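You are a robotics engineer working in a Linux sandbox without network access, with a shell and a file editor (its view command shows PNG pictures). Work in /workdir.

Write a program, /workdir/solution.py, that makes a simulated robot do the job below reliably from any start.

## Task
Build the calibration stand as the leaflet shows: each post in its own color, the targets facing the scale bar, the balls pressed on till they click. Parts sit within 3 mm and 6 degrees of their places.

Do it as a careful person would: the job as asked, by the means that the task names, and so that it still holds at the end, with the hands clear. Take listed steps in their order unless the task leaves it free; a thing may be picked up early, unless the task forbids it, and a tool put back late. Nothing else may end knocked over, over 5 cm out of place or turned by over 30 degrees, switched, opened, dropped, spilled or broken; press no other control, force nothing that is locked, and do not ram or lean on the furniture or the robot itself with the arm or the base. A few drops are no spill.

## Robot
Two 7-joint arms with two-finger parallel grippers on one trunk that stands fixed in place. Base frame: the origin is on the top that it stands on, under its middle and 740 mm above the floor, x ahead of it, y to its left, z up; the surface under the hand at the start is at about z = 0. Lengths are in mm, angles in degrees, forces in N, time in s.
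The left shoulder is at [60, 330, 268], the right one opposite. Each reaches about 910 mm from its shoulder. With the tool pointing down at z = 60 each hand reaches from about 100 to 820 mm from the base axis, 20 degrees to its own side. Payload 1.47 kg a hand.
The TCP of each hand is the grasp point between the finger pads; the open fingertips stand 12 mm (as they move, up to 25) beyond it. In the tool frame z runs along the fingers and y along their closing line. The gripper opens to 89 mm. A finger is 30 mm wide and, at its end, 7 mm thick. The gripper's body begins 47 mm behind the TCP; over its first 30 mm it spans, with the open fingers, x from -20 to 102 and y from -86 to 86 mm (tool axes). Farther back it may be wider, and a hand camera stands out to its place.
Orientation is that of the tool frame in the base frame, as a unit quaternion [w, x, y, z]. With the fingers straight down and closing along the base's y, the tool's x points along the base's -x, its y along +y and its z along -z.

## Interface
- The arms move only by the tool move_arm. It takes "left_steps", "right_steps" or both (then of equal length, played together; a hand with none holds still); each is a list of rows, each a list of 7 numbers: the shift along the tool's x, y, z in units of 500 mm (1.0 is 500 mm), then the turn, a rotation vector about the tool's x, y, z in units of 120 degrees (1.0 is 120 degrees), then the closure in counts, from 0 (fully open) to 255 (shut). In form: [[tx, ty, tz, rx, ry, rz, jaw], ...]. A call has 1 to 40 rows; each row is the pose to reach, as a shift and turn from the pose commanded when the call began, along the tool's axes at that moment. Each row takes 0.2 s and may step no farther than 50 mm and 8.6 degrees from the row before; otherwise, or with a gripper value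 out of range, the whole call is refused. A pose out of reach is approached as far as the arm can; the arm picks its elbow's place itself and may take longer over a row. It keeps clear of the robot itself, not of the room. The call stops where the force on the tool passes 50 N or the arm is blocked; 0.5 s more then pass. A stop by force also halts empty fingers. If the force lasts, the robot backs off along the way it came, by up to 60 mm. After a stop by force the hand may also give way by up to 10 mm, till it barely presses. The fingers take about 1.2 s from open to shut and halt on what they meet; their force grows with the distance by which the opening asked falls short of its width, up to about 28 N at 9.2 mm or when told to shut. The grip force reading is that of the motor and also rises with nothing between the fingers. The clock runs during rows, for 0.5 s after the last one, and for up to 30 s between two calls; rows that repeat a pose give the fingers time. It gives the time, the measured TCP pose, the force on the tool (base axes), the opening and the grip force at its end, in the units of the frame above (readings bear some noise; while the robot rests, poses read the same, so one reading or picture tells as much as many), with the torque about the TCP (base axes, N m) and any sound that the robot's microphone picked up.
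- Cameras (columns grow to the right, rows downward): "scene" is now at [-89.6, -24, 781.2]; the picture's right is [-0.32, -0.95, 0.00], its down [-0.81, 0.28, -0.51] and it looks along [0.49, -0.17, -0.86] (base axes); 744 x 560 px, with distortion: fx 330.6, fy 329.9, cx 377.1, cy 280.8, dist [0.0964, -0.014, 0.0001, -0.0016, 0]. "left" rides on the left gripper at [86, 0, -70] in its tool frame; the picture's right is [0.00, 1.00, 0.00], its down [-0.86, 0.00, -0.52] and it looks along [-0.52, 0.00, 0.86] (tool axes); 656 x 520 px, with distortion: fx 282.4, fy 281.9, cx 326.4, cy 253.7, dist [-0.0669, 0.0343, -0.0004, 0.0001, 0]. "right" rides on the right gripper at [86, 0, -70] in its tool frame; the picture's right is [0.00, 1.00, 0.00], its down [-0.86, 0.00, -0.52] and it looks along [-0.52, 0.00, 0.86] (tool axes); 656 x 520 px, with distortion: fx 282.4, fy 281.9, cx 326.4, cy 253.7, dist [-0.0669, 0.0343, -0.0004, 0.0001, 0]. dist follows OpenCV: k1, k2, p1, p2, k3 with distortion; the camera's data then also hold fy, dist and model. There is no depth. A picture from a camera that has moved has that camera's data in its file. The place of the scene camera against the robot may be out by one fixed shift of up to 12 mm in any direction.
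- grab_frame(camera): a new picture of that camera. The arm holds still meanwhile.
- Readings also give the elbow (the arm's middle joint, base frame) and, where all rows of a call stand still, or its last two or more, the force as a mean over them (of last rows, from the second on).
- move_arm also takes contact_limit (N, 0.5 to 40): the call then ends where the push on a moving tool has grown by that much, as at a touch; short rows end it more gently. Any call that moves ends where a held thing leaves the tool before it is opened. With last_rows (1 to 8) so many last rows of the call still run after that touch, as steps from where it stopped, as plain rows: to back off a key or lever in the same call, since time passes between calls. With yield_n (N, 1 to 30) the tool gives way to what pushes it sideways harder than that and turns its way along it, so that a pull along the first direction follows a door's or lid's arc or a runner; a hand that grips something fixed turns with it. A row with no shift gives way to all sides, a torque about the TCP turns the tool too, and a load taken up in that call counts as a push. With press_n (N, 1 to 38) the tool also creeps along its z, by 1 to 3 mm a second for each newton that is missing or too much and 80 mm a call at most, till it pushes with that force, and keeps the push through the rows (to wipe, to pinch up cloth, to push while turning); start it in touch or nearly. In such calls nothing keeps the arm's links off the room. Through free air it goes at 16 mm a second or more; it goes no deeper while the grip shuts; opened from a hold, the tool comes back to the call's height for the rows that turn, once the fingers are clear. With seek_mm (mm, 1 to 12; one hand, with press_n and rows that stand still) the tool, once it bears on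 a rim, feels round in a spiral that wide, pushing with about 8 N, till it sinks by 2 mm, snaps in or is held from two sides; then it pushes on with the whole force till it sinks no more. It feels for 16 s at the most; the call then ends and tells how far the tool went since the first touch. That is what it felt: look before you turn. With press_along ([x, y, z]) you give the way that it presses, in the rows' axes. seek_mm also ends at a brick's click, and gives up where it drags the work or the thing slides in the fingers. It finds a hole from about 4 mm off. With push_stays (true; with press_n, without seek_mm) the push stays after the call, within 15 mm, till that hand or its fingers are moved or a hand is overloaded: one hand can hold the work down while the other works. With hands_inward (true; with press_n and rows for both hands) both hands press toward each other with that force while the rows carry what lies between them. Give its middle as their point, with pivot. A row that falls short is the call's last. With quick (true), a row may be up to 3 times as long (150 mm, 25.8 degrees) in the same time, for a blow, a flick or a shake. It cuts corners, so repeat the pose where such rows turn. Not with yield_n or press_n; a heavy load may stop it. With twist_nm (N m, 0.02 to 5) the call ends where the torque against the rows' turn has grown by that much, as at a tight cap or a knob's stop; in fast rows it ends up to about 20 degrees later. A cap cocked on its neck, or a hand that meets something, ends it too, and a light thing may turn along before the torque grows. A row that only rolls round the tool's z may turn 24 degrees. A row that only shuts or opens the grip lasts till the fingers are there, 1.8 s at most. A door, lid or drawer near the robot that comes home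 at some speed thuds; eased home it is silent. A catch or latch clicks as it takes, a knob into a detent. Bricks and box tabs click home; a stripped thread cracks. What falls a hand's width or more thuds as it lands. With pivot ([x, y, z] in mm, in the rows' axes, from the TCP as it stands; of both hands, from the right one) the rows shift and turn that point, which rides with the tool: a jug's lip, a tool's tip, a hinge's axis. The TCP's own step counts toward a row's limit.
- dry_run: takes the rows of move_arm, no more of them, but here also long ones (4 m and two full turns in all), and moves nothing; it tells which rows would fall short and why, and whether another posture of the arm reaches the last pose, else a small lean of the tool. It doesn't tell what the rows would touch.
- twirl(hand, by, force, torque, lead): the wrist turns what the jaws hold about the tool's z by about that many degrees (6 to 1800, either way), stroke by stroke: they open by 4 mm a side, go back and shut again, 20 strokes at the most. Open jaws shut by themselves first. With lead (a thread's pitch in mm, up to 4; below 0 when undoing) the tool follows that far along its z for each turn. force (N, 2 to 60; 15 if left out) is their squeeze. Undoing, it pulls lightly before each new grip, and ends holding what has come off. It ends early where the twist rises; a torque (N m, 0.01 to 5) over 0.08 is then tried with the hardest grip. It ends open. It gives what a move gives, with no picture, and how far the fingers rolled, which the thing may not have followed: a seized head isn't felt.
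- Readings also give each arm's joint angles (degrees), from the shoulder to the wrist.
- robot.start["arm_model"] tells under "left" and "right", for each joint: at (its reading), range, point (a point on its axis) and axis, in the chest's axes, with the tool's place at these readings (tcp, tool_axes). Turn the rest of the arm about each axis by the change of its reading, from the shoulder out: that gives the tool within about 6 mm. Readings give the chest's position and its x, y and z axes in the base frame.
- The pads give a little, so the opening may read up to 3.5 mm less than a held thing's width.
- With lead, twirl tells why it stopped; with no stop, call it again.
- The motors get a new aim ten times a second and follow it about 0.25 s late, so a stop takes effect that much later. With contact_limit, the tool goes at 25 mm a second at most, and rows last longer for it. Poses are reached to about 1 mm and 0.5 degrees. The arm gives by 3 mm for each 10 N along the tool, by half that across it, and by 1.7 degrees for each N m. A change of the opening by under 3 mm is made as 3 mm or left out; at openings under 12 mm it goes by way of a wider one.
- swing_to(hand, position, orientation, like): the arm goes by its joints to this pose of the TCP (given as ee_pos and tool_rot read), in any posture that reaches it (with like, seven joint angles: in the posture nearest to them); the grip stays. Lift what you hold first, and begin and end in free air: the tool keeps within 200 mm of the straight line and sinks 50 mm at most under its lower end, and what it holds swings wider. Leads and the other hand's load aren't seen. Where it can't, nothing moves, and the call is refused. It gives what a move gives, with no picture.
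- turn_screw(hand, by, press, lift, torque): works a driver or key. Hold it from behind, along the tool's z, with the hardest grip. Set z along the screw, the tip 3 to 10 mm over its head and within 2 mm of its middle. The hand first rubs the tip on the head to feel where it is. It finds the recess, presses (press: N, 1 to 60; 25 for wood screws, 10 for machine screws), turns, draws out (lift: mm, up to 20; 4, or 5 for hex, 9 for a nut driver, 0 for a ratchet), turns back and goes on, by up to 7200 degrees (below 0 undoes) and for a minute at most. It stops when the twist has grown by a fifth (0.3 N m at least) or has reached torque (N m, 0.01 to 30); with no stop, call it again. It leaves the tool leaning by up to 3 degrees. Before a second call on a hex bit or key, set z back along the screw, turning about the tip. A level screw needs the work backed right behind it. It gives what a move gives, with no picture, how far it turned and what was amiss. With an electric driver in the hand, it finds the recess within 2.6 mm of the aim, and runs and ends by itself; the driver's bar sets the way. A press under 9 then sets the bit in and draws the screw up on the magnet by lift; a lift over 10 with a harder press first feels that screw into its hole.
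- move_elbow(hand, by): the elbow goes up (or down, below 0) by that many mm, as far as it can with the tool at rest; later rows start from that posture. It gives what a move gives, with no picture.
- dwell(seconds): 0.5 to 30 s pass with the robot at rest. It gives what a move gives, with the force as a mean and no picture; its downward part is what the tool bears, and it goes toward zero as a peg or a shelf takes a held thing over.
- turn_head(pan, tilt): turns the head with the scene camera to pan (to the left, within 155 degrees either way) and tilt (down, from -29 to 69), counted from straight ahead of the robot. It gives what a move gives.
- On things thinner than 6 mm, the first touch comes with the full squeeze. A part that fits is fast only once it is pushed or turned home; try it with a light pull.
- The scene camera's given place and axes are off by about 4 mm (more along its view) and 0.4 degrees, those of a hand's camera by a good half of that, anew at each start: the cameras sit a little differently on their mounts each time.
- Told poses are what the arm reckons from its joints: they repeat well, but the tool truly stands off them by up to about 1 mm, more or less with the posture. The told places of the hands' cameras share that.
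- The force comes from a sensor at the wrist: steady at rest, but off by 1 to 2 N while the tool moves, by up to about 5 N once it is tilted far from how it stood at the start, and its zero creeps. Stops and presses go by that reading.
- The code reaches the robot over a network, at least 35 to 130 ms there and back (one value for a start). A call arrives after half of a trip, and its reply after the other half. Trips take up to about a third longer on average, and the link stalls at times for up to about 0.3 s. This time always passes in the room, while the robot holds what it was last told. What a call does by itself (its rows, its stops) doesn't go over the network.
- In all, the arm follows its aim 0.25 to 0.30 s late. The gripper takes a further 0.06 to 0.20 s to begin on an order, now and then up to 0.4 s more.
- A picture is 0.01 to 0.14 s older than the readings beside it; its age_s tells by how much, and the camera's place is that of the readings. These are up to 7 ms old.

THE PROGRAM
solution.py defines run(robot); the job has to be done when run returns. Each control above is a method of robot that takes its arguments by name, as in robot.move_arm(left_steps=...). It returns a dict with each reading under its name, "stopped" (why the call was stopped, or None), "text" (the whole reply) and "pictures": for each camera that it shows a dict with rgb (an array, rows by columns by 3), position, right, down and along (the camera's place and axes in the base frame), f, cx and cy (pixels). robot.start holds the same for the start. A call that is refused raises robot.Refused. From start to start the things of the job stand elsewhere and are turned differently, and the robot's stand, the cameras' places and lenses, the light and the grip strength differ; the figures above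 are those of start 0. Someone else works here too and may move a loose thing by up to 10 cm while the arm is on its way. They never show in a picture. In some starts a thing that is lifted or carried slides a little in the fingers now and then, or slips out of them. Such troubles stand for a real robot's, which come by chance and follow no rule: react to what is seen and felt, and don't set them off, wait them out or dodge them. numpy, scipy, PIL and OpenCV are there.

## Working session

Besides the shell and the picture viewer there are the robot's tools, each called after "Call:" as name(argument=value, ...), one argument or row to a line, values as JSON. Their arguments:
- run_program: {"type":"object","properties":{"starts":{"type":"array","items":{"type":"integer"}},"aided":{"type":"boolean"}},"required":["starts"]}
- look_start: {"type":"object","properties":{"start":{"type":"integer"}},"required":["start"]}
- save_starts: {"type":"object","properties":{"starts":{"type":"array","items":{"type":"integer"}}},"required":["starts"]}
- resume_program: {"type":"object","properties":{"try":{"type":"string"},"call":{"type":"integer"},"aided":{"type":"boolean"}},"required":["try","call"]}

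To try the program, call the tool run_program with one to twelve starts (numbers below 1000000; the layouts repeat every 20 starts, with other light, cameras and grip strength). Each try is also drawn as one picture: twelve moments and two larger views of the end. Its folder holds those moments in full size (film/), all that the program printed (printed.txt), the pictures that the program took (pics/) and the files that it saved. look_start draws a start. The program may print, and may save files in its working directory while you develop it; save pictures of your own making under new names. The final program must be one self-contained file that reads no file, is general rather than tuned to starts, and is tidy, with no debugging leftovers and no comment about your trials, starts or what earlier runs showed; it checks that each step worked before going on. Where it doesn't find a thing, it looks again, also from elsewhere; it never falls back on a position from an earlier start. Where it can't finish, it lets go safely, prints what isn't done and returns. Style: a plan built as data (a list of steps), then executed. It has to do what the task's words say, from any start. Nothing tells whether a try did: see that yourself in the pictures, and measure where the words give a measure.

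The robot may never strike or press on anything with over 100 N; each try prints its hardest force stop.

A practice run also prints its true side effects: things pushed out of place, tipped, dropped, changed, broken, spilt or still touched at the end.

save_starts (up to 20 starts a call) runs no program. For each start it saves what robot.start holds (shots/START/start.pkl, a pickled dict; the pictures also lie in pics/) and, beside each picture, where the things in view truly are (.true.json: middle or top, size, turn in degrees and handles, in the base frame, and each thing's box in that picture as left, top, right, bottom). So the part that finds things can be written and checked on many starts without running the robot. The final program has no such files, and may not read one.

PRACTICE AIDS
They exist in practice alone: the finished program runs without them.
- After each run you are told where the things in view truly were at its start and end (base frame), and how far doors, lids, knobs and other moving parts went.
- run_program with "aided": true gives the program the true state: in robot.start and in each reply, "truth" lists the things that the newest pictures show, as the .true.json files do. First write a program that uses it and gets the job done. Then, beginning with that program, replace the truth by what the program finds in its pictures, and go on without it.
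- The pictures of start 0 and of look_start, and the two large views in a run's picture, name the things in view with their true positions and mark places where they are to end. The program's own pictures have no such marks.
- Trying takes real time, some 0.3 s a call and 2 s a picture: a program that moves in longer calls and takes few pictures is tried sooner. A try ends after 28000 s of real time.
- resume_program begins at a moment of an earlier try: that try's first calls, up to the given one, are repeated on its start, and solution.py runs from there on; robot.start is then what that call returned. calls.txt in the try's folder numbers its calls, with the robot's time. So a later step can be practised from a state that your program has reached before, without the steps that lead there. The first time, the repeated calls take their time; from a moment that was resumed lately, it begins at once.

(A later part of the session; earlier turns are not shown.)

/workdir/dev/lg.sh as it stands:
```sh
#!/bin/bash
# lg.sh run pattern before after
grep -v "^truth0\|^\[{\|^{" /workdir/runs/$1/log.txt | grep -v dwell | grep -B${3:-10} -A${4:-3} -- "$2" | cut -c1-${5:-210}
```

Call:
run_program(
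  starts=[37,49,52,53,61,63,57,46],
)

```text
start 37: the program ran to its end; ended at 1223 s after 594 calls; force stops 0; side effects: none; picture: runs/015_start37/film.png
truly, at the start (base frame, mm): blue post middle [280.0, 315.0, 64.0], turned -90.0 degrees; red post middle [280.0, 255.0, 49.0], turned -90.0 degrees; yellow post middle [280.0, 195.0, 79.0], turned -90.0 degrees; checkered target middle [210.0, 295.0, 43.0], turned -90.0 degrees; checkered target middle [210.0, 215.0, 43.0], turned -90.0 degrees; scale bar middle [222.0, -299.0, 6.0], turned -79.0 degrees; white ball middle [63.0, -151.0, 24.0], turned -17.0 degrees; white ball middle [93.0, -219.0, 24.0], turned 109.0 degrees; white ball middle [300.0, -186.0, 33.0], turned 75.0 degrees; leaflet middle [556.0, -10.0, 133.0], turned -71.0 degrees; calibration plate middle [225.0, 0.0, 20.0], turned -90.0 degrees
truly, at the end (base frame, mm): blue post middle [260.0, -85.0, 73.0], turned -102.0 degrees; red post middle [260.0, 85.0, 58.0], turned -60.0 degrees; yellow post middle [265.0, 0.0, 88.0], turned -146.0 degrees; checkered target middle [217.0, 48.0, 52.0], turned -90.0 degrees; checkered target middle [219.0, -48.0, 52.0], turned -90.0 degrees; scale bar middle [177.0, 0.0, 24.0], turned 90.0 degrees; white ball middle [252.0, -148.0, 17.0], turned 131.0 degrees; white ball middle [260.0, -85.0, 142.0], turned -10.0 degrees; white ball middle [260.0, 85.0, 112.0], turned 88.0 degrees
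Going back over it: the target slipped out of the fingers.
Going back over it: the ball won't go in.
Going back over it: the ball won't go in.
Going back over it: the ball won't go in.
Going back over it: the ball won't go in.
Going back over it: the ball slipped out of the fingers.
Going back over it: the ball won't go in.
Not done: ball pressed on the yellow post.
The stand could not be checked as finished.

start 49: the program ran to its end; ended at 630 s after 341 calls; force stops 0; side effects: none; picture: runs/015_start49/film.png
truly, at the start (base frame, mm): blue post middle [280.0, 365.0, 64.0], turned -90.0 degrees; red post middle [280.0, 305.0, 49.0], turned -90.0 degrees; yellow post middle [280.0, 245.0, 79.0], turned -90.0 degrees; checkered target middle [210.0, 345.0, 43.0], turned -90.0 degrees; checkered target middle [210.0, 265.0, 43.0], turned -90.0 degrees; scale bar middle [94.0, -158.0, 6.0], turned -80.0 degrees; white ball middle [411.0, -300.0, 24.0], turned 178.0 degrees; white ball middle [186.0, -109.0, 24.0], turned -58.0 degrees; white ball middle [358.0, -58.0, 24.0], turned -168.0 degrees; leaflet middle [564.0, -21.0, 133.0], turned -92.0 degrees; calibration plate middle [225.0, 50.0, 20.0], turned -90.0 degrees; camera lens middle [590.0, 630.0, 40.0], turned -90.0 degrees
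truly, at the end (base frame, mm): blue post middle [259.0, -35.0, 73.0], turned -110.0 degrees; red post middle [260.0, 135.0, 58.0], turned -42.0 degrees; yellow post middle [265.0, 50.0, 88.0], turned -91.0 degrees; checkered target middle [216.0, 2.0, 52.0], turned -90.0 degrees; checkered target middle [216.0, 98.0, 52.0], turned -90.0 degrees; scale bar middle [177.0, 50.0, 24.0], turned 90.0 degrees; white ball middle [265.0, 50.0, 172.0], turned -65.0 degrees; white ball middle [259.0, -35.0, 142.0], turned -73.0 degrees; white ball middle [260.0, 135.0, 112.0], turned 129.0 degrees
Going back over it: the ball is not where it was.
The stand is built and checked.

start 52: the program ran to its end; ended at 500 s after 238 calls; force stops 0; side effects: none; picture: runs/015_start52/film.png
truly, at the start (base frame, mm): blue post middle [280.0, 415.0, 64.0], turned -90.0 degrees; red post middle [280.0, 355.0, 49.0], turned -90.0 degrees; yellow post middle [280.0, 295.0, 79.0], turned -90.0 degrees; checkered target middle [210.0, 395.0, 43.0], turned -90.0 degrees; checkered target middle [210.0, 315.0, 43.0], turned -90.0 degrees; scale bar middle [355.0, 80.0, 6.0], turned 109.0 degrees; white ball middle [368.0, -116.0, 24.0], turned 27.0 degrees; white ball middle [97.0, 22.0, 24.0], turned 20.0 degrees; white ball middle [128.0, -169.0, 24.0], turned 30.0 degrees; leaflet middle [542.0, 102.0, 133.0], turned -94.0 degrees; calibration plate middle [225.0, 100.0, 20.0], turned -90.0 degrees
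truly, at the end (base frame, mm): blue post middle [280.0, 415.0, 64.0], turned -90.0 degrees; red post middle [280.0, 355.0, 49.0], turned -90.0 degrees; yellow post middle [280.0, 295.0, 79.0], turned -90.0 degrees; checkered target middle [210.0, 395.0, 43.0], turned -90.0 degrees; checkered target middle [210.0, 315.0, 43.0], turned -90.0 degrees; scale bar middle [173.0, 104.0, 24.0], turned 90.0 degrees; white ball middle [368.0, -116.0, 24.0], turned 27.0 degrees; white ball middle [97.0, 22.0, 24.0], turned 20.0 degrees; white ball middle [128.0, -169.0, 24.0], turned 30.0 degrees
Going back over it: the scale bar doesn't seem to sit right.
Going back over it: the scale bar doesn't seem to sit right.
Going back over it: the scale bar doesn't seem to sit right.
Going back over it: the scale bar doesn't seem to sit right.
Going back over it: the scale bar doesn't seem to sit right.
Not done: scale bar on its pins.
Not done: target in the right slot, facing the bar.
Not done: target in the left slot, facing the bar.
Not done: yellow post in its socket.
Not done: blue post in its socket.
Not done: red post in its socket.
Not done: ball pressed on the red post.
Not done: ball pressed on the blue post.
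Not done: ball pressed on the yellow post.
The stand could not be checked as finished.

start 53: the program ran to its end; ended at 648 s after 368 calls; force stops 0; side effects: none; picture: runs/015_start53/film.png
truly, at the start (base frame, mm): blue post middle [330.0, 415.0, 64.0], turned -90.0 degrees; red post middle [330.0, 355.0, 49.0], turned -90.0 degrees; yellow post middle [330.0, 295.0, 79.0], turned -90.0 degrees; checkered target middle [260.0, 395.0, 43.0], turned -90.0 degrees; checkered target middle [260.0, 315.0, 43.0], turned -90.0 degrees; scale bar middle [335.0, -313.0, 6.0], turned 173.0 degrees; white ball middle [423.0, 161.0, 24.0], turned 87.0 degrees; white ball middle [149.0, -74.0, 24.0], turned 8.0 degrees; white ball middle [215.0, -65.0, 24.0], turned -84.0 degrees; leaflet middle [588.0, -20.0, 133.0], turned -84.0 degrees; calibration plate middle [275.0, 100.0, 20.0], turned -90.0 degrees; camera lens middle [640.0, 680.0, 40.0], turned -90.0 degrees
truly, at the end (base frame, mm): blue post middle [310.0, 15.0, 73.0], turned -115.0 degrees; red post middle [310.0, 185.0, 58.0], turned -133.0 degrees; yellow post middle [315.0, 100.0, 88.0], turned 149.0 degrees; checkered target middle [267.0, 148.0, 52.0], turned -90.0 degrees; checkered target middle [267.0, 52.0, 52.0], turned -90.0 degrees; scale bar middle [227.0, 100.0, 24.0], turned -90.0 degrees; white ball middle [310.0, 185.0, 112.0], turned 9.0 degrees; white ball middle [315.0, 100.0, 172.0], turned -64.0 degrees; white ball middle [310.0, 15.0, 142.0], turned 38.0 degrees
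Going back over it: the left arm has no clear way.
The stand is built and checked.

start 61: the program ran to its end; ended at 621 s after 346 calls; force stops 0; side effects: none; picture: runs/015_start61/film.png
truly, at the start (base frame, mm): blue post middle [380.0, 265.0, 64.0], turned -90.0 degrees; red post middle [380.0, 205.0, 49.0], turned -90.0 degrees; yellow post middle [380.0, 145.0, 79.0], turned -90.0 degrees; checkered target middle [310.0, 245.0, 43.0], turned -90.0 degrees; checkered target middle [310.0, 165.0, 43.0], turned -90.0 degrees; scale bar middle [172.0, -332.0, 6.0], turned 89.0 degrees; white ball middle [464.0, -218.0, 24.0], turned 63.0 degrees; white ball middle [209.0, -9.0, 24.0], turned -58.0 degrees; white ball middle [429.0, -349.0, 24.0], turned -64.0 degrees; calibration plate middle [325.0, -50.0, 20.0], turned -90.0 degrees; leaflet middle [652.0, -46.0, 133.0], turned -87.0 degrees
truly, at the end (base frame, mm): blue post middle [360.0, -135.0, 73.0], turned 47.0 degrees; red post middle [360.0, 35.0, 58.0], turned -76.0 degrees; yellow post middle [365.0, -50.0, 88.0], turned -72.0 degrees; checkered target middle [317.0, -2.0, 52.0], turned -91.0 degrees; checkered target middle [317.0, -98.0, 52.0], turned -90.0 degrees; scale bar middle [277.0, -50.0, 24.0], turned -90.0 degrees; white ball middle [360.0, -135.0, 142.0], turned -136.0 degrees; white ball middle [360.0, 35.0, 112.0], turned 86.0 degrees; white ball middle [365.0, -50.0, 172.0], turned 111.0 degrees
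Going back over it: the fingers missed the scale bar.
The stand is built and checked.

start 63: the program ran to its end; ended at 685 s after 368 calls; force stops 0; side effects: none; picture: runs/015_start63/film.png
truly, at the start (base frame, mm): blue post middle [380.0, 165.0, 64.0], turned -90.0 degrees; red post middle [380.0, 105.0, 49.0], turned -90.0 degrees; yellow post middle [380.0, 45.0, 79.0], turned -90.0 degrees; checkered target middle [310.0, 145.0, 43.0], turned -90.0 degrees; checkered target middle [310.0, 65.0, 43.0], turned -90.0 degrees; scale bar middle [173.0, -520.0, 6.0], turned 14.0 degrees; white ball middle [241.0, -389.0, 24.0], turned 16.0 degrees; white ball middle [167.0, -386.0, 24.0], turned 106.0 degrees; white ball middle [395.0, -459.0, 33.0], turned 88.0 degrees; leaflet middle [591.0, -199.0, 133.0], turned -85.0 degrees; calibration plate middle [325.0, -150.0, 20.0], turned -90.0 degrees
truly, at the end (base frame, mm): blue post middle [360.0, -235.0, 73.0], turned -20.0 degrees; red post middle [360.0, -65.0, 58.0], turned -135.0 degrees; yellow post middle [365.0, -150.0, 88.0], turned 44.0 degrees; checkered target middle [317.0, -102.0, 52.0], turned -90.0 degrees; checkered target middle [317.0, -198.0, 52.0], turned -90.0 degrees; scale bar middle [277.0, -150.0, 24.0], turned 90.0 degrees; white ball middle [360.0, -65.0, 112.0], turned -76.0 degrees; white ball middle [365.0, -150.0, 172.0], turned 126.0 degrees; white ball middle [360.0, -235.0, 142.0], turned 155.0 degrees
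Going back over it: the blue post is not where it was.
The stand is built and checked.

start 57: the program ran to its end; ended at 659 s after 344 calls; force stops 0; side effects: none; picture: runs/015_start57/film.png
truly, at the start (base frame, mm): blue post middle [280.0, 315.0, 64.0], turned -90.0 degrees; red post middle [280.0, 255.0, 49.0], turned -90.0 degrees; yellow post middle [280.0, 195.0, 79.0], turned -90.0 degrees; checkered target middle [210.0, 295.0, 43.0], turned -90.0 degrees; checkered target middle [210.0, 215.0, 43.0], turned -90.0 degrees; scale bar middle [222.0, -299.0, 6.0], turned -79.0 degrees; white ball middle [63.0, -151.0, 24.0], turned -17.0 degrees; white ball middle [93.0, -219.0, 24.0], turned 109.0 degrees; white ball middle [300.0, -186.0, 33.0], turned 75.0 degrees; leaflet middle [556.0, -10.0, 133.0], turned -71.0 degrees; camera lens middle [590.0, 580.0, 40.0], turned -90.0 degrees; calibration plate middle [225.0, 0.0, 20.0], turned -90.0 degrees
truly, at the end (base frame, mm): blue post middle [260.0, -85.0, 73.0], turned -29.0 degrees; red post middle [260.0, 85.0, 58.0], turned -135.0 degrees; yellow post middle [265.0, 0.0, 88.0], turned -32.0 degrees; checkered target middle [217.0, 48.0, 52.0], turned -90.0 degrees; checkered target middle [217.0, -48.0, 52.0], turned -90.0 degrees; scale bar middle [177.0, 0.0, 24.0], turned 90.0 degrees; white ball middle [260.0, -85.0, 142.0], turned 153.0 degrees; white ball middle [265.0, 0.0, 172.0], turned -86.0 degrees; white ball middle [260.0, 85.0, 112.0], turned 86.0 degrees
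The stand is built and checked.

start 46: the program ran to its end; ended at 2016 s after 993 calls; force stops 0; side effects: none; picture: runs/015_start46/film.png
truly, at the start (base frame, mm): blue post middle [380.0, 315.0, 64.0], turned -90.0 degrees; red post middle [380.0, 255.0, 49.0], turned -90.0 degrees; yellow post middle [380.0, 195.0, 79.0], turned -90.0 degrees; checkered target middle [310.0, 295.0, 43.0], turned -90.0 degrees; checkered target middle [310.0, 215.0, 43.0], turned -90.0 degrees; scale bar middle [418.0, -392.0, 6.0], turned -94.0 degrees; white ball middle [451.0, -155.0, 24.0], turned 115.0 degrees; white ball middle [470.0, 24.0, 24.0], turned -82.0 degrees; white ball middle [283.0, -218.0, 24.0], turned 161.0 degrees; leaflet middle [637.0, -17.0, 133.0], turned -83.0 degrees; calibration plate middle [325.0, 0.0, 20.0], turned -90.0 degrees
truly, at the end (base frame, mm): blue post middle [357.0, -75.0, 73.0], turned -117.0 degrees; red post middle [344.0, 95.0, 58.0], turned -43.0 degrees; yellow post middle [366.0, -8.0, 88.0], turned -122.0 degrees; checkered target middle [304.0, 54.0, 52.0], turned -85.0 degrees; checkered target middle [311.0, -42.0, 52.0], turned -85.0 degrees; scale bar middle [268.0, 3.0, 24.0], turned -85.0 degrees; white ball middle [357.0, -75.0, 142.0], turned 95.0 degrees; white ball middle [344.0, 95.0, 112.0], turned 22.0 degrees; white ball middle [539.0, 321.0, 24.0], turned 123.0 degrees
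Going back over it: the blue post doesn't seem to sit right.
Going back over it: the ball won't go in.
Going back over it: the ball doesn't seem to sit right.
Going back over it: the ball won't go in.
Going back over it: the ball won't go in.
Going back over it: the ball won't go in.
Going back over it: the yellow post is not in its socket.
Going back over it: the yellow post doesn't seem to sit right.
Going back over it: the yellow post doesn't seem to sit right.
Going back over it: the yellow post won't go in.
Going back over it: the yellow post doesn't seem to sit right.
Going back over it: the yellow post doesn't seem to sit right.
Going back over it: the yellow post won't go in.
Going back over it: the yellow post doesn't seem to sit right.
Not done: yellow post in its socket.
Not done: ball pressed on the yellow post.
The stand could not be checked as finished.
```

```bash
cd /workdir && dev/lg.sh 015_start52 "TROUBLE" 22 2 200 | head -120
```

```text
sight scale bar #99 [354.2  80.2  -0.8] z[ 0.   -0.01  1.  ] yaw-71.3 seen 599 share 0.95   moved [-0.5 -0.2 -0.1] [0.3 0.1 0.1]
 [100] t232 move_ l  [352.6, 86.7, 93.9] F [0.1, 0.2, -1.2] op 24.1   
 [101] t233 swing l  [253.4, 79.4, 113.6] F [0.0, 0.3, -1.2] op 24.1 off0  
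 [102] t234 swing l  [176.3, 105.9, 115.8] F [0.2, -0.1, -1.2] op 24.1 off1  
 [104] picture left 
sight plate #104 [224.7 100.5  -0.1] z[-0. -0.  1.] yaw0.0 seen 493 share 0.89   moved [ 0.   0.4 -0.3] [ 0.  0. -0.]
sight scale bar #104 [176.3 100.2  86. ] z[-0. -0.  1.] yaw-90.0 seen 621 share 0.92   moved [ 0.   0.2 -0.1] [0.1 0.  0. ]
 [105] t238 move_ l {'contact_limit': 6} [176.8, 106.6, 73.4] F [-0.3, 0.1, -1.0] op 24.1   
 [106] picture left 
sight plate #106 [224.3 100.3   0.1] z[-0. -0.  1.] yaw0.0 seen 562 share 0.73   moved [-0.4 -0.3  0.3] [-0.  0.  0.]
sight scale bar #106 [176.6 100.8  44. ] z[-0. -0.  1.] yaw-90.1 seen 620 share 0.90   moved [-0.1 -0.   0.1] [-0.1  0.1 -0.1]
 [107] t240 move_ l {'contact_limit': 6} [177.3, 106.4, 64.5] F [-0.5, 0.7, 1.0] op 24.1  STOP:  row 7 : the force on the tool changed by as much as was asked  
insert [ 0.8   0.37 16.99] [-0.5  0.7  1. ] 
 [108] t241 move_ l {'contact_limit': 6} [177.2, 106.6, 63.6] F [-0.1, 1.2, -1.3] op 24.1  STOP:  row 3 : the force on the tool changed by as much as was asked  
again [ 0.7   0.57 16.09] [-0.1  1.2 -1.3] 
 [109] t261 move_ l {'press_n': 10, 'seek_mm': 4} [172.8, 112.2, 45.3] F [-11.4, -2.1, 8.9] op 24.1  the left tool went since the first touch: [-4.1, 5.7, -1.3] 
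seek [-3.7   6.17 -2.21] [-11.4  -2.1   8.9] 
 [110] t263 move_ l  [172.6, 112.2, 45.3] F [0.1, 0.3, 0.1] op 40.3   
 [111] t265 move_ l  [175.7, 114.3, 107.2] F [0.1, 0.3, 0.1] op 40.3   
 [112] picture left 
sight plate #112 [221.1 100.1   0.1] z[-0. -0.  1.] yaw0.4 seen 652 share 0.40   moved [-3.2 -0.2 -0.1] [-0.   0.   0.4]
sight scale bar #112 [172.7 105.7  17.3] z[-0.01 -0.    1.  ] yaw-90.4 seen 518 share 1.00   moved [-3.6  5.5 -0.8] [ 0.2 -0.5 -0.4]
TROUBLE the scale bar doesn't seem to sit right 
 [113] t267 move_ l  [175.7, 114.3, 107.1] F [0.0, 0.3, -0.1] op 50.4   
 [114] t270 move_ l {'contact_limit': 15} [175.6, 107.4, 171.9] F [0.2, 0.2, -0.1] op 50.4   
--
 [130] picture left 
sight scale bar #130 [172.4 106.   17.5] z[-0. -0.  1.] yaw89.6 seen 612 share 0.94   moved [-0.1  0.   0.1] [ 0.1 -0.   0. ]
 [131] t299 move_ l  [172.3, 112.0, 111.7] F [0.0, 0.1, -1.2] op 24.1   
 [132] t300 swing l  [173.4, 106.4, 115.0] F [0.3, 0.4, -1.2] op 24.1 off2  
 [134] picture left 
sight plate #134 [220.6 100.4  -0.3] z[-0. -0.  1.] yaw-0.3 seen 493 share 0.51   moved [-0.5  0.3 -0.3] [ 0.   0.  -0.7]
sight scale bar #134 [173.3  99.6  86.2] z[-0.  0.  1.] yaw90.3 seen 620 share 0.87   moved [-0.  -0.4  0.3] [-0.2 -0.  -0. ]
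 [135] t304 move_ l {'contact_limit': 6} [172.7, 107.2, 72.7] F [-0.1, 0.2, -0.9] op 24.1   
 [136] picture left 
sight plate #136 [220.3 100.2  -0. ] z[-0. -0.  1.] yaw-0.2 seen 567 share 0.47   moved [-0.3 -0.2  0.3] [-0. -0.  0.]
sight scale bar #136 [172.5 100.3  43.9] z[-0.  0.  1.] yaw89.7 seen 624 share 1.00   moved [ 0. -0.  0.] [-0.   0.  -0.1]
 [137] t306 move_ l {'contact_limit': 6} [172.9, 106.6, 65.7] F [0.0, 0.8, 0.4] op 24.1  STOP:  row 7 : the force on the tool changed by as much as was asked  
insert [ 0.4  -0.52 18.87] [0.  0.8 0.4] 
 [138] t307 move_ l {'contact_limit': 6} [172.8, 106.9, 65.7] F [0.0, -0.1, 0.2] op 24.1  STOP:  row 3 : the force on the tool changed by as much as was asked  
again [ 0.3  -0.22 18.87] [ 0.  -0.1  0.2] 
 [139] t314 move_ l {'press_n': 10, 'seek_mm': 4} [172.9, 111.0, 46.5] F [0.1, 0.9, 0.1] op 24.1  STOP:  row 5 : it sank and bears again, or is held from two sides the left tool went since the first t
seek [ 0.4   3.88 -0.33] [0.1 0.9 0.1] 
 [140] t316 move_ l  [172.9, 111.0, 46.4] F [-0.2, 0.2, -0.1] op 40.3   
 [141] t318 move_ l  [172.6, 110.7, 111.2] F [0.3, 0.5, 0.1] op 40.3   
 [142] picture left 
sight plate #142 [220.2  99.8  -0.1] z[-0. -0.  1.] yaw-0.2 seen 648 share 0.55   moved [-0.1 -0.4 -0.1] [-0.   0.   0.1]
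sight scale bar #142 [172.7 104.9  16.9] z[-0.01 -0.    1.  ] yaw89.8 seen 498 share 1.00   moved [ 0.4  4.5 -1.1] [ 0.2 -0.4  0. ]
TROUBLE the scale bar doesn't seem to sit right 
 [143] t319 move_ l  [172.6, 110.7, 111.1] F [0.1, 0.5, 0.1] op 50.4   
 [144] t323 move_ l {'contact_limit': 15} [173.0, 103.9, 175.7] F [-0.1, 0.3, -0.1] op 50.4   
--
 [160] picture left 
sight scale bar #160 [172.3 105.5  17.5] z[-0.   -0.01  1.  ] yaw-89.9 seen 615 share 0.98   moved [-0.4  0.3  0.1] [ 0.3 -0.   0.4]
 [161] t352 move_ l  [172.7, 111.4, 111.8] F [0.1, 0.3, -1.2] op 24.1   
 [162] t353 swing l  [172.7, 106.5, 115.2] F [0.3, 0.4, -1.2] op 24.1 off1  
 [164] picture left 
sight plate #164 [220.6 100.2  -0.3] z[ 0. -0.  1.] yaw-0.3 seen 494 share 0.49   moved [ 0.4  0.5 -0.2] [ 0.   0.  -0.1]
sight scale bar #164 [172.3 100.1  85.3] z[-0.01 -0.    1.  ] yaw-90.3 seen 622 share 0.91   moved [ 0.   0.1 -0.1] [ 0.2 -0.3  0.1]
 [165] t357 move_ l {'contact_limit': 6} [172.8, 107.3, 73.9] F [0.2, 0.5, -1.3] op 24.1   
 [166] picture left 
sight plate #166 [220.6 100.4  -0.2] z[-0. -0.  1.] yaw-0.3 seen 482 share 0.44   moved [0.  0.2 0.1] [-0. -0.  0.]
sight scale bar #166 [172.1 100.7  44.2] z[ 0. -0.  1.] yaw-90.3 seen 572 share 0.93   moved [-0.  -0.   0.1] [-0.1  0.  -0. ]
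 [167] t360 move_ l {'contact_limit': 6} [174.0, 106.7, 66.3] F [0.2, 0.2, 0.3] op 24.1  STOP:  row 7 : the force on the tool changed by as much as was asked  
insert [ 0.81 -0.56 18.82] [0.2 0.2 0.3] 
 [168] t361 move_ l {'contact_limit': 6} [174.1, 106.2, 66.1] F [-0.1, 0.8, 0.1] op 24.1  STOP:  row 3 : the force on the tool changed by as much as was asked  
again [ 0.91 -1.06 18.62] [-0.1  0.8  0.1] 
 [169] t372 move_ l {'press_n': 10, 'seek_mm': 4} [172.7, 112.5, 46.7] F [-0.4, 0.4, 0.6] op 24.1  STOP:  row 5 : it sank and bears again, or is held from two sides the left tool went since the first 
seek [-0.49  5.24 -0.78] [-0.4  0.4  0.6] 
 [170] t374 move_ l  [172.7, 112.5, 46.7] F [0.0, 0.3, 0.2] op 40.3   
 [171] t376 move_ l  [172.3, 112.5, 111.9] F [-0.2, 0.4, -0.1] op 40.3   
 [172] picture left 
sight plate #172 [220.2 100.1  -0.1] z[ 0. -0.  1.] yaw-0.2 seen 639 share 0.54   moved [-0.4 -0.3  0. ] [-0.   0.   0.1]
sight scale bar #172 [172.3 105.4  17.4] z[-0.01 -0.01  1.  ] yaw-90.4 seen 498 share 1.00   moved [-0.4  4.7 -0.4] [ 0.3 -0.4 -0.1]
TROUBLE the scale bar doesn't seem to sit right 
 [173] t378 move_ l  [172.3, 112.6, 111.7] F [-0.1, 0.4, 0.0] op 50.4   
 [174] t381 move_ l {'contact_limit': 15} [173.5, 105.9, 176.3] F [0.1, 0.4, 0.1] op 50.4   
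--
 [191] picture left 
sight scale bar #191 [172.1 105.8  17.5] z[-0.   -0.01  1.  ] yaw89.7 seen 616 share 0.99   moved [-0.5  0.2  0.1] [0.3 0.  0.1]
 [192] t411 move_ l  [172.6, 112.0, 112.1] F [0.0, 0.6, -1.4] op 24.1   
 [193] t412 swing l  [172.2, 106.8, 116.2] F [0.0, 0.6, -1.3] op 24.1 off1  
 [195] picture left 
sight plate #195 [220.8 100.5  -0.2] z[ 0. -0.  1.] yaw-0.3 seen 488 share 0.50   moved [ 0.6  0.4 -0.1] [ 0.   0.  -0.1]
sight scale bar #195 [172.1 100.7  85.9] z[-0.01 -0.01  1.  ] yaw89.7 seen 603 share 0.89   moved [ 0.1  0.3 -0.2] [ 0.2 -0.1  0.1]
 [196] t416 move_ l {'contact_limit': 6} [172.8, 107.0, 73.3] F [-0.2, 0.3, -0.8] op 24.1   
 [197] picture left 
sight plate #197 [220.3 100.2   0.2] z[-0. -0.  1.] yaw-0.2 seen 571 share 0.48   moved [-0.5 -0.3  0.4] [-0.  -0.   0.1]
sight scale bar #197 [172.4 100.4  43.2] z[0. 0. 1.] yaw89.7 seen 622 share 0.94   moved [-0.1 -0.1  0.1] [-0.2  0.1 -0. ]
 [198] t418 move_ l {'contact_limit': 6} [173.2, 106.9, 66.6] F [-0.1, 0.7, -0.2] op 24.1  STOP:  row 7 : the force on the tool changed by as much as was asked  
insert [ 0.64  0.09 18.35] [-0.1  0.7 -0.2] 
 [199] t419 move_ l {'contact_limit': 6} [173.2, 107.1, 66.8] F [0.1, 0.1, 0.7] op 24.1  STOP:  row 3 : the force on the tool changed by as much as was asked  
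again [ 0.64  0.29 18.55] [0.1 0.1 0.7] 
 [200] t427 move_ l {'press_n': 10, 'seek_mm': 4} [172.6, 112.6, 47.0] F [0.2, 0.5, 0.8] op 24.1  STOP:  row 5 : it sank and bears again, or is held from two sides the left tool went since the first t
seek [ 0.04  5.79 -1.25] [0.2 0.5 0.8] 
 [201] t429 move_ l  [172.6, 112.6, 47.0] F [0.0, 0.2, 0.3] op 40.3   
 [202] t431 move_ l  [172.1, 112.1, 112.4] F [-0.2, 0.3, 0.0] op 40.3   
 [203] picture left 
sight plate #203 [220.  100.2   0. ] z[ 0. -0.  1.] yaw-0.2 seen 638 share 0.56   moved [-0.3  0.  -0.1] [ 0.  0. -0.]
sight scale bar #203 [171.9 105.4  17.2] z[-0.   -0.01  1.  ] yaw89.8 seen 496 share 1.00   moved [-0.4  5.1 -1. ] [ 0.3 -0.1  0. ]
TROUBLE the scale bar doesn't seem to sit right 
 [204] t433 move_ l  [172.1, 112.2, 112.2] F [-0.1, 0.3, -0.1] op 50.4   
 [205] t436 move_ l {'contact_limit': 15} [172.8, 106.4, 177.4] F [-0.2, 0.5, -0.1] op 50.4   
--
 [221] picture left 
sight scale bar #221 [172.  105.2  17.7] z[-0. -0.  1.] yaw89.9 seen 611 share 0.98   moved [-0.2 -0.2  0.2] [ 0.1 -0.   0. ]
 [222] t468 move_ l  [172.3, 111.3, 112.3] F [0.0, 0.3, -1.3] op 24.1   
 [223] t469 swing l  [172.4, 107.0, 114.9] F [0.2, 0.4, -1.2] op 24.1 off1  
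 [225] picture left 
sight plate #225 [220.7 100.4  -0.2] z[ 0. -0.  1.] yaw-0.2 seen 494 share 0.51   moved [ 0.7  0.2 -0.2] [0.  0.  0.1]
sight scale bar #225 [172.1 101.   85.8] z[ 0. -0.  1.] yaw90.0 seen 621 share 0.83   moved [-0.1 -0.   0.1] [-0.1  0.2  0. ]
 [226] t473 move_ l {'contact_limit': 6} [172.7, 106.2, 73.1] F [-0.1, 0.4, -0.8] op 24.1   
 [227] picture left 
sight plate #227 [220.3 100.1   0.2] z[ 0. -0.  1.] yaw-0.3 seen 561 share 0.50   moved [-0.4 -0.3  0.4] [-0.  -0.  -0.1]
sight scale bar #227 [172.5  99.9  43.9] z[-0.  0.  1.] yaw89.9 seen 621 share 0.99   moved [ 0.1  0.  -0. ] [ 0.  -0.1 -0. ]
 [228] t476 move_ l {'contact_limit': 6} [173.2, 105.6, 66.2] F [0.1, 0.0, -0.1] op 24.1  STOP:  row 7 : the force on the tool changed by as much as was asked  
insert [ 0.58 -0.9  18.82] [ 0.1  0.  -0.1] 
 [229] t477 move_ l {'contact_limit': 6} [173.1, 106.1, 66.0] F [-0.2, 0.4, 0.5] op 24.1  STOP:  row 3 : the force on the tool changed by as much as was asked  
again [ 0.48 -0.4  18.62] [-0.2  0.4  0.5] 
 [230] t484 move_ l {'press_n': 10, 'seek_mm': 4} [172.8, 111.1, 46.7] F [-0.2, 0.3, -0.1] op 24.1  STOP:  row 5 : it sank and bears again, or is held from two sides the left tool went since the first
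```

```bash
cd /workdir && cat dev/ov.py | head -40; grep -n "TROUBLE\|^carry\|^detour\|^shove" runs/015_start46/log.txt | cut -c1-200
```

```text
exec(open('/workdir/dev/lib.py').read())
# usage: ov.py run n:index ...   (index into world.things; 0 leaflet 1 plate 2 rack 3 strip 4 case 5 lens 6 bar 7-9 balls 10 red 11 yellow 12 blue 13,14 targets; L = load; A = whole picture)
run=sys.argv[1]; ims=[]; size=480
for a in sys.argv[2:]:
    n,i=a.split(':'); v=run_view(run,int(n))
    if i=='A':
        im=bgr(v,False)
        for t in v.w.things:
            if t.pose and not t.lost:
                f=find_edges(v,t.solids(),v.w.solids(t),1.5)
                if f:
                    for u,o,p in zip(v.pixels(f[0]).round().astype(int),f[2],f[3]): cv2.circle(im,tuple(map(int,u)),0,(0,255,0) if abs(o)<1.2 and p>.15 else (0,0,255),-1)
    elif i=='R': im=bgr(v,False)
    else:
        t=v.load if i=='L' else v.w.things[int(i)]
        m=fit(t,[v],v.w.solids(t),(1,1,1,1,1,1),(3,2,1))
        im=overlay(v,t.solids(m.pose),v.w.solids(t),size=size,pad=20)
    cv2.putText(im,a,(4,14),0,.5,(255,255,0),1); ims.append(im)
cv2.imwrite('/workdir/v/a.png',grid(ims,3 if ims[0].shape[1]>600 else 4))
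129:carry scale bar on its pins right [ 417.6 -392.3   27.3] z[ 0.03 -0.   -1.  ] yaw85.8 [276.3  -0.5  46. ] z[ 0.   -0.01 -1.  ] yaw89.8 2.1 
161:carry target in the right slot, facing the bar left [309.8 214.9  68.9] z[-0. -0. -1.] yaw179.8 [317.3 -47.1  79.2] z[ 0. -0. -1.] yaw-179.9 1.2 
193:carry target in the left slot, facing the bar left [310.2 294.4  69.6] z[ 0.  0. -1.] yaw179.0 [316.6  46.8  79.6] z[-0. -0. -1.] yaw179.8 1.5 
223:carry yellow post in its socket left [380.4 194.2 127.8] z[ 0.  0. -1.] yaw-60.0 [364.5  -0.8 137.6] z[ 0. -0. -1.] yaw-104.8 0.4 
252:carry blue post in its socket left [380.5 314.2  98.5] z[-0. -0. -1.] yaw-30.0 [359.3 -85.6 107.7] z[ 0. -0. -1.] yaw-60.1 0.2 
285:TROUBLE the blue post doesn't seem to sit right 
300:carry red post in its socket left [380.1 254.3  69. ] z[-0. -0. -1.] yaw-60.0 [359.7  84.4  77.6] z[-0. -0. -1.] yaw-15.2 0.4 
329:carry ball pressed on the red post left [470.   23.3  40.1] z[-0.  0. -1.] yaw15.0 [360.2  84.2 128.9] z[ 0. -0. -1.] yaw116.6 0.4 
365:carry ball pressed on the blue post right [ 451.2 -156.3   39.9] z[ 0.  0. -1.] yaw-0.0 [358.4 -85.8 158.6] z[ 0. -0. -1.] yaw-24.0 0.4 
404:carry ball pressed on the yellow post right [ 283.1 -217.8   39.9] z[ 0.  0. -1.] yaw-0.0 [365.   -0.1 188.8] z[ 0. -0. -1.] yaw0.0 2.2 
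468:TROUBLE the ball won't go in 
489:carry ball pressed on the yellow post right [ 538.1 -359.1   40. ] z[ 0.01 -0.02 -1.  ] yaw-150.0 [366.1  -0.1 190.4] z[ 0.   -0.   -1.01] yaw-9.6 0.2 
533:TROUBLE the ball doesn't seem to sit right 
558:shove ball right [ 552.6 -227.3   33.3] z[ 0.  0. -1.] yaw-170.0 [ 543.9 -178.1   33.3] z[ 0.  0. -1.] yaw-170.0  
576:shove ball right [ 544.1 -176.5   34.1] z[ 0.  0. -1.] yaw-170.0 [ 535.4 -127.2   34.1] z[ 0.  0. -1.] yaw-170.0  
595:shove ball right [ 540.4 -130.2   37. ] z[ 0.17  0.2  -0.97] yaw50.0 [502.1 -98.   37. ] z[ 0.17  0.2  -0.97] yaw50.0  
612:carry ball pressed on the yellow post left [508.1 -63.8  30. ] z[ 0.    0.41 -0.91] yaw89.8 [367.8  -8.8 190.1] z[-0.01  0.7  -0.74] yaw-89.0 6.9 
666:TROUBLE the ball won't go in 
689:carry ball pressed on the yellow post left [543.9 325.9  30.3] z[-0.29 -0.49 -0.82] yaw-120.6 [368.5  -8.2 191.9] z[-0.05  0.55 -0.86] yaw-84.3 6.1 
745:TROUBLE the ball won't go in 
769:carry ball pressed on the yellow post left [538.2 320.1  40. ] z[ 0.01  0.   -1.  ] yaw105.0 [367.6   0.2 193.4] z[ 0.    0.   -1.02] yaw68.0 0.4 
822:TROUBLE the ball won't go in 
844:carry ball pressed on the yellow post left [541.1 320.3  40.1] z[-0.01  0.   -1.  ] yaw-90.0 [367.6   0.2 193.4] z[-0.    0.   -1.02] yaw170.6 0.2 
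865:TROUBLE the yellow post is not in its socket 
899:carry yellow post in its socket left [355.2  10.1 136.9] z[-0.  0. -1.] yaw30.0 [367.7   0.2 141.1] z[ 0.    0.   -1.02] yaw85.7 0.8 
932:TROUBLE the yellow post doesn't seem to sit right 
944:carry yellow post in its socket right [372.7  -3.8 137.1] z[-0.  0. -1.] yaw75.0 [367.7   0.2 141.1] z[ 0.    0.   -1.02] yaw60.4 0.8 
977:TROUBLE the yellow post doesn't seem to sit right 
991:carry yellow post in its socket right [369.9  -6.7 140.9] z[-0.  0. -1.] yaw30.0 [367.7   0.2 146.8] z[-0.    0.   -1.05] yaw-1.7 0.7 
1048:TROUBLE the yellow post won't go in 
1072:carry yellow post in its socket right [ 297.2 -481.5  119. ] z[ 0. -0. -1.] yaw-105.0 [367.7   0.2 141.1] z[ 0.    0.   -1.02] yaw110.1 0.4 
1137:TROUBLE the yellow post doesn't seem to sit right 
1151:carry yellow post in its socket right [373.7  -1.8 137. ] z[-0.  0. -1.] yaw30.0 [367.7   0.2 141.1] z[ 0.    0.   -1.02] yaw169.2 0.9 
1212:TROUBLE the yellow post doesn't seem to sit right 
1226:carry yellow post in its socket right [369.4  -6.  136.9] z[-0. -0. -1.] yaw150.0 [367.6   0.2 141.1] z[ 0.   -0.   -1.02] yaw-4.3 0.7 
1283:TROUBLE the yellow post won't go in 
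1307:carry yellow post in its socket right [ 296.3 -479.8  119. ] z[ 0.  0. -1.] yaw-75.0 [367.7   0.2 141.1] z[ 0.    0.   -1.02] yaw38.5 0.5 
1344:TROUBLE the yellow post doesn't seem to sit right 
```

```bash
cd /workdir && grep -n "TROUBLE\|^carry\|^detour\|^shove" runs/015_start37/log.txt | cut -c1-200; grep "^sight plate" runs/015_start37/log.txt | tail -12 | cut -c1-150; cat src/10_math.py | sed -n 1,110p; cat src/32_fit.py
```

```text
127:carry scale bar on its pins left [ 215.3 -262.    30.8] z[ 0.08 -0.4  -0.91] yaw101.1 [176.5 -38.3  49. ] z[ 0.    0.41 -0.91] yaw-90.0 9.5 
163:carry target in the right slot, facing the bar left [211.4 215.1  69.5] z[-0.21  0.   -0.98] yaw179.8 [218.1 -48.2  78.8] z[-0.21  0.   -0.98] yaw179.8 4.4 
191:carry target in the left slot, facing the bar right [213.7 295.   68.9] z[-0.41  0.   -0.91] yaw-0.1 [220.2  47.8  78.4] z[-0.41  0.   -0.91] yaw-0.1 6.8 
214:TROUBLE the target slipped out of the fingers 
229:carry yellow post in its socket left [279.8 195.  128.1] z[-0.  0. -1.] yaw30.0 [265.3   0.2 137.4] z[ 0. -0. -1.] yaw-17.2 0.4 
257:carry blue post in its socket left [280.8 315.4  98.2] z[-0.15 -0.15 -0.98] yaw45.0 [260.8 -84.6 107. ] z[-0.2  -0.05 -0.98] yaw14.9 2.2 
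294:carry red post in its socket left [280.6 253.9  69.1] z[-0.15  0.15 -0.98] yaw-45.0 [263.8  84.5  76.8] z[-0.2   0.05 -0.98] yaw-15.1 1.9 
325:carry ball pressed on the red post right [ 299.7 -186.1   49. ] z[-0.  0. -1.] yaw45.0 [262.1  85.  128.4] z[-0. -0. -1.] yaw58.7 1.2 
367:carry ball pressed on the blue post right [  61.5 -148.3   39.8] z[ 0.1  -0.18 -0.98] yaw-60.0 [257.6 -85.4 158.3] z[ 0.2   0.04 -0.98] yaw11.0 4.9 
428:TROUBLE the ball won't go in 
448:carry ball pressed on the blue post left [  94.6 -214.4   39.3] z[-0.2  -0.35 -0.91] yaw60.0 [261.8 -88.3 157.8] z[-0.23  0.34 -0.91] yaw-55.8 4.8 
495:carry ball pressed on the yellow post right [ 439.8 -340.4   40.1] z[ 0. -0. -1.] yaw45.0 [264.1   0.6 189. ] z[-0. -0. -1.] yaw90.1 0.4 
561:TROUBLE the ball won't go in 
582:carry ball pressed on the yellow post right [ 438.2 -339.9   40. ] z[-0.01 -0.01 -1.  ] yaw120.0 [264.7  -0.2 189.9] z[ 0.   -0.   -1.01] yaw-147.8 0.2 
646:TROUBLE the ball won't go in 
667:carry ball pressed on the yellow post right [ 439.5 -339.4   40. ] z[-0.   -0.01 -1.  ] yaw-0.0 [264.7  -0.2 189.9] z[-0.   -0.   -1.01] yaw153.0 0.4 
731:TROUBLE the ball won't go in 
752:carry ball pressed on the yellow post right [ 439.6 -339.1   40.1] z[-0.  0. -1.] yaw-105.0 [264.7  -0.2 189.9] z[-0.   -0.   -1.01] yaw91.8 0.4 
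763:TROUBLE the ball slipped out of the fingers 
777:carry ball pressed on the yellow post right [ 577.5 -397.6   30.3] z[ 0.51 -0.26 -0.82] yaw-27.1 [273.5   2.8 187.6] z[-0.58 -0.3  -0.77] yaw-27.1 15.2 
844:TROUBLE the ball won't go in 
sight plate #487 [225.7  -0.6   0.5] z[0.   0.   1.01] yaw0.1 seen 28 share 1.00   moved [1.6 0.  0. ] [ 0.  -0.  -0.4]
sight plate #489 [225.7  -0.6   0.5] z[0.   0.   1.01] yaw0.3 seen 16 share 1.00   moved [1.7 0.  0. ] [ 0.   0.  -0.1]
sight plate #494 [226.   -0.6   0.5] z[0.   0.   1.01] yaw0.0 seen 30 share 1.00   moved [ 1.9  0.  -0. ] [ 0.  -0.  -0.5]
sight plate #496 [225.7  -0.6   0.5] z[0.   0.   1.01] yaw0.4 seen 16 share 1.00   moved [1.7 0.  0. ] [ 0.   0.  -0.1]
sight plate #501 [225.6  -0.6   0.5] z[0.   0.   1.01] yaw-0.0 seen 30 share 1.00   moved [ 1.6  0.  -0. ] [ 0.  -0.  -0.5]
sight plate #503 [225.9  -0.6   0.5] z[0.   0.   1.01] yaw0.3 seen 16 share 1.00   moved [1.8 0.  0. ] [ 0.   0.  -0.2]
sight plate #567 [224.   -0.7   0.5] z[0.   0.   1.01] yaw0.5 seen 0 share 0.00   moved [0. 0. 0.] [-0.  0.  0.]
sight plate #569 [224.   -0.7   0.5] z[0.   0.   1.01] yaw0.5 seen 0 share 0.00   moved [0. 0. 0.] [-0.  0.  0.]
sight plate #574 [224.   -0.7   0.5] z[0.   0.   1.01] yaw0.5 seen 0 share 0.00   moved [0. 0. 0.] [-0.  0.  0.]
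sight plate #576 [224.   -0.7   0.5] z[0.   0.   1.01] yaw0.5 seen 0 share 0.00   moved [0. 0. 0.] [-0.  0.  0.]
sight plate #581 [224.   -0.7   0.5] z[0.   0.   1.01] yaw0.5 seen 0 share 0.00   moved [0. 0. 0.] [-0.  0.  0.]
sight plate #583 [224.   -0.7   0.5] z[0.   0.   1.01] yaw0.5 seen 0 share 0.00   moved [0. 0. 0.] [-0.  0.  0.]
import functools
import itertools
from dataclasses import dataclass

import cv2
import numpy as np
from scipy.sparse.csgraph import dijkstra
from scipy.spatial.transform import Rotation

X, Y, Z = EYE = np.eye(3)


# ---------------------------------------------------------------- geometry

def unit(v):
    v = np.asarray(v, float)
    return v / np.maximum(norm(v), 1e-12)[..., None]


def norm(v):
    return np.sqrt(np.einsum('...i,...i', v, v))


def turned(vector):
    """Rotation matrix of a rotation vector in degrees."""
    return Rotation.from_rotvec(np.array(vector, float), degrees=True).as_matrix()


def spin(axis, degrees):
    return turned(np.multiply.outer(degrees, unit(axis)))


def turn_of(R):
    return Rotation.from_matrix(R).as_rotvec(degrees=True)


def angle(a, b):
    return np.degrees(np.arccos(np.clip((unit(a) * unit(b)).sum(-1), -1, 1)))


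def onto(a, b):
    """The least turn that takes direction a to direction b."""
    axis = np.cross(a, b)
    return spin(axis if norm(axis) > 1e-9 else np.cross(a, (0.6, 0.8, 0.1)), angle(a, b))


def directions(count):
    """Unit vectors spread evenly over the sphere."""
    z, turn = (np.arange(count) + 0.5) / count * 2 - 1, np.arange(count) * np.pi * (3 - 5 ** 0.5)
    return np.c_[np.sqrt(1 - z * z) * np.cos(turn), np.sqrt(1 - z * z) * np.sin(turn), z]


def heading(v):
    return np.degrees(np.arctan2(v[1], v[0]))


class Pose:
    """A place and an orientation; a @ b chains two of them."""

    def __init__(self, p=(0, 0, 0), R=EYE):
        self.p, self.R = np.array(p, float), np.array(R, float)

    def __matmul__(self, other):
        return Pose(self(other.p), self.R @ other.R)

    def __call__(self, points):
        return np.asarray(points, float) @ self.R.T + self.p

    def inverse(self):
        return Pose(-self.p @ self.R, self.R.T)

    def local(self, points):
        return (np.asarray(points, float) - self.p) @ self.R

    def shifted(self, by):
        return Pose(self.p + by, self.R)

    def nudged(self, step):
        """Shifted by step[:3] and turned by step[3:], both in its own axes."""
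        return self @ Pose(step[:3], turned(step[3:6]))

    def swung(self, R, about):
        """Turned by R, given in the outer frame, about a point."""
        return Pose(about + R @ (self.p - about), R @ self.R)

    def step_to(self, other):
        return np.r_[self.local(other.p), turn_of(self.R.T @ other.R)]


def flat(x, y, z=0.0, yaw=0.0):
    return Pose((x, y, z), spin(Z, yaw))


def pointing(yaw=0.0, pitch=0.0):
    """Tool axes: fingers down, leaned by pitch toward where the camera looks."""
    return spin(Z, yaw) @ spin(Y, 180.0 - pitch)


@dataclass
class Solid:
    """A box, a rod along z or a ball, given by its half sizes."""
    kind: str
    pose: Pose
    half: np.ndarray
    paint: str
    crisp: bool = True

    def moved(self, pose):
        return Solid(self.kind, pose @ self.pose, self.half, self.paint, self.crisp)



# ---------------------------------------------------------------- fitting shapes to pictures

def paints_of(solids):
    return np.array([PAINTS[s.paint][0] for s in solids] + [PAINTS['wood'][0]], np.float32)


def find_edges(view, own, others, reach):
    """Samples the outlines of the own solids and seeks the true edge within reach (mm) of each sample.

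    Gives the samples, their outward normals in the picture, the offsets in pixels and how plain each edge is.
    """
    eye = view.pose.p
    scale = view.focal[0] / norm(own[0].pose.p - eye)
    solids = own + others + [s.moved(view.tool) for s in view.fingers]
    traced = [s.outline(eye, 2.5 / scale) if s.crisp else (np.zeros((0, 3)),) * 2 for s in own]
    owner = np.repeat(np.arange(len(own)), [len(t[0]) for t in traced])
    points, ways = (np.vstack(column) for column in zip(*traced))
    uv = view.pixels(points)
    tangent = unit(view.pixels(points + 0.1 * ways) - uv)
    keep = view.shows(points)
    points, uv, tangent, owner = points[keep], uv[keep], tangent[keep], owner[keep]
    if not len(points):
        return None
    normal = tangent[:, ::-1] * [1, -1]
    probes = uv + np.array([-1.6, -0.3, 0.3, 1.6])[:, None, None] * normal
    hits = cast(solids, eye, view.rays(probes))[0].reshape(4, -1)
    side = (hits[1] == owner) * 1.0 - (hits[2] == owner)
    paints = paints_of(solids)
    contrast = paints[hits[2]] - paints[hits[1]]
    keep = (side != 0) & (hits[0] == hits[1]) & (hits[2] == hits[3]) & (norm(contrast) > 25)
    keep &= cast(solids, eye, unit(points - eye))[1] > norm(points - eye) - 4
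    keep &= ~np.array([s.paint == 'finger' for s in solids] + [False])[hits].any(0)
    if not keep.any():
        return None
    points, uv, tangent = points[keep], uv[keep], tangent[keep]
    normal, contrast = (a[keep] * side[keep, None] for a in (normal, contrast))
    span = np.clip(reach * scale, 1.5, 40)
    steps = np.arange(-span - 1.5, span + 1.51, 0.5)
    line = uv[:, None] + steps[:, None] * normal[:, None]
    profile = sum(view.sample(line + a * tangent[:, None]) for a in (-0.8, 0, 0.8)) / 3
    change, steps = profile[:, 4:] - profile[:, :-4], steps[2:-2]
    rise = np.maximum((change * unit(contrast)[:, None]).sum(-1), 0.6 * norm(change))
    rise = rise / np.clip(norm(contrast), 50, 80)[:, None]
    peaks = (rise[:, 1:-1] >= rise[:, :-2]) & (rise[:, 1:-1] >= rise[:, 2:])
    best = 1 + (np.minimum(rise[:, 1:-1], 0.6) * peaks / (1 + (steps[1:-1] / span) ** 2)).argmax(1)
    before, top, after = (rise[np.arange(len(best)), best + k] for k in (-1, 0, 1))
    offset = steps[best] + 0.25 * np.clip((before - after) / np.minimum(before - 2 * top + after, -1e-6), -1, 1)
    plain = np.clip((top - 0.08) / 0.3, 0, 1) * peaks[np.arange(len(best)), best - 1]
    return points, normal, offset, plain


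@dataclass
class Match:
    """A fitted pose, the number of outline samples in sight, and the share of them that lie on an edge."""
    pose: Pose
    seen: int = 0
    share: float = 0.0

    @property
    def support(self):
        """How many more samples lie on an edge than off."""
        return self.seen * (2 * self.share - 1)


def fit(thing, views, others, spread, reaches=(6, 4, 2.5, 1.5, 1), pose=None, frame=None, calibrate=False):
    """Moves a thing's outlines onto the edges in some views.

    spread tells how far it may be off, as shifts and turns in the frame (by default upright, at its middle).
    With calibrate the error of the camera, which is the same in all these views, is worked out as well.
    """
    pose = pose or thing.pose
    frame = frame or Pose(pose(thing.core))
    inside, arm = frame.inverse() @ pose, views[0].arm
    spreads = np.r_[spread, CAMERA_SPREAD if calibrate else np.full(6, 1e-4), np.tile(VIEW_SPREAD, len(views))]
    if len(views) == 1:
        spreads[12:18] = 1e-4
    state, match = np.r_[np.zeros(6), arm.camera_error * calibrate, np.zeros(7 * len(views))], Match(pose)
    for reach in reaches:
        moved, blocks = frame.nudged(state), []
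        for i, view in enumerate(views):
            found = find_edges(view, thing.solids(moved @ inside), others, reach)
            if found is None:
                continue
            points, normal, offset, plain = found
            uv, own = view.pixels(points), slice(12 + 7 * i, 19 + 7 * i)
            slope = np.stack([((view.pixels(points + 0.05 * axis) - uv) * normal).sum(1) / 0.05 for axis in EYE], 1)
            effect = np.zeros((len(points), len(state)))
            for columns, about, sign in ((slice(0, 6), moved, 1), (slice(6, 12), view.pose, -1)):
                along = sign * slope @ about.R
                effect[:, columns] = np.c_[along, np.radians(np.cross(about.local(points), along))]
            effect[:, own] = np.c_[effect[:, 6:12], np.ones(len(points))]
            blocks.append((effect, offset - effect[:, own] @ state[own], plain,
                           np.full(len(points), min(1, 150 / len(points))), reach * norm(slope)))
        if not blocks:
            return Match(pose)
        effect, offset, plain, thinning, span = (np.concatenate(column) for column in zip(*blocks))
        step = np.zeros(len(state))
        for width in (1.0, 0.6, 0.4, 0.3, 0.25):
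            weight = plain * thinning / (1 + ((offset - effect @ step) / np.maximum(width * span, 0.5)) ** 2) ** 2
            weighted = effect.T * weight / 0.7 ** 2
            step = np.linalg.solve(weighted @ effect + np.diag(spreads ** -2.0), weighted @ offset - state / spreads ** 2)
        state += step
        if calibrate:
            arm.camera_error = state[6:12].copy()
        on_edge = (np.abs(offset - effect @ step) < 1.2) & (plain > 0.15)
        match = Match(frame.nudged(state) @ inside, len(offset), on_edge.mean())
    return match
```

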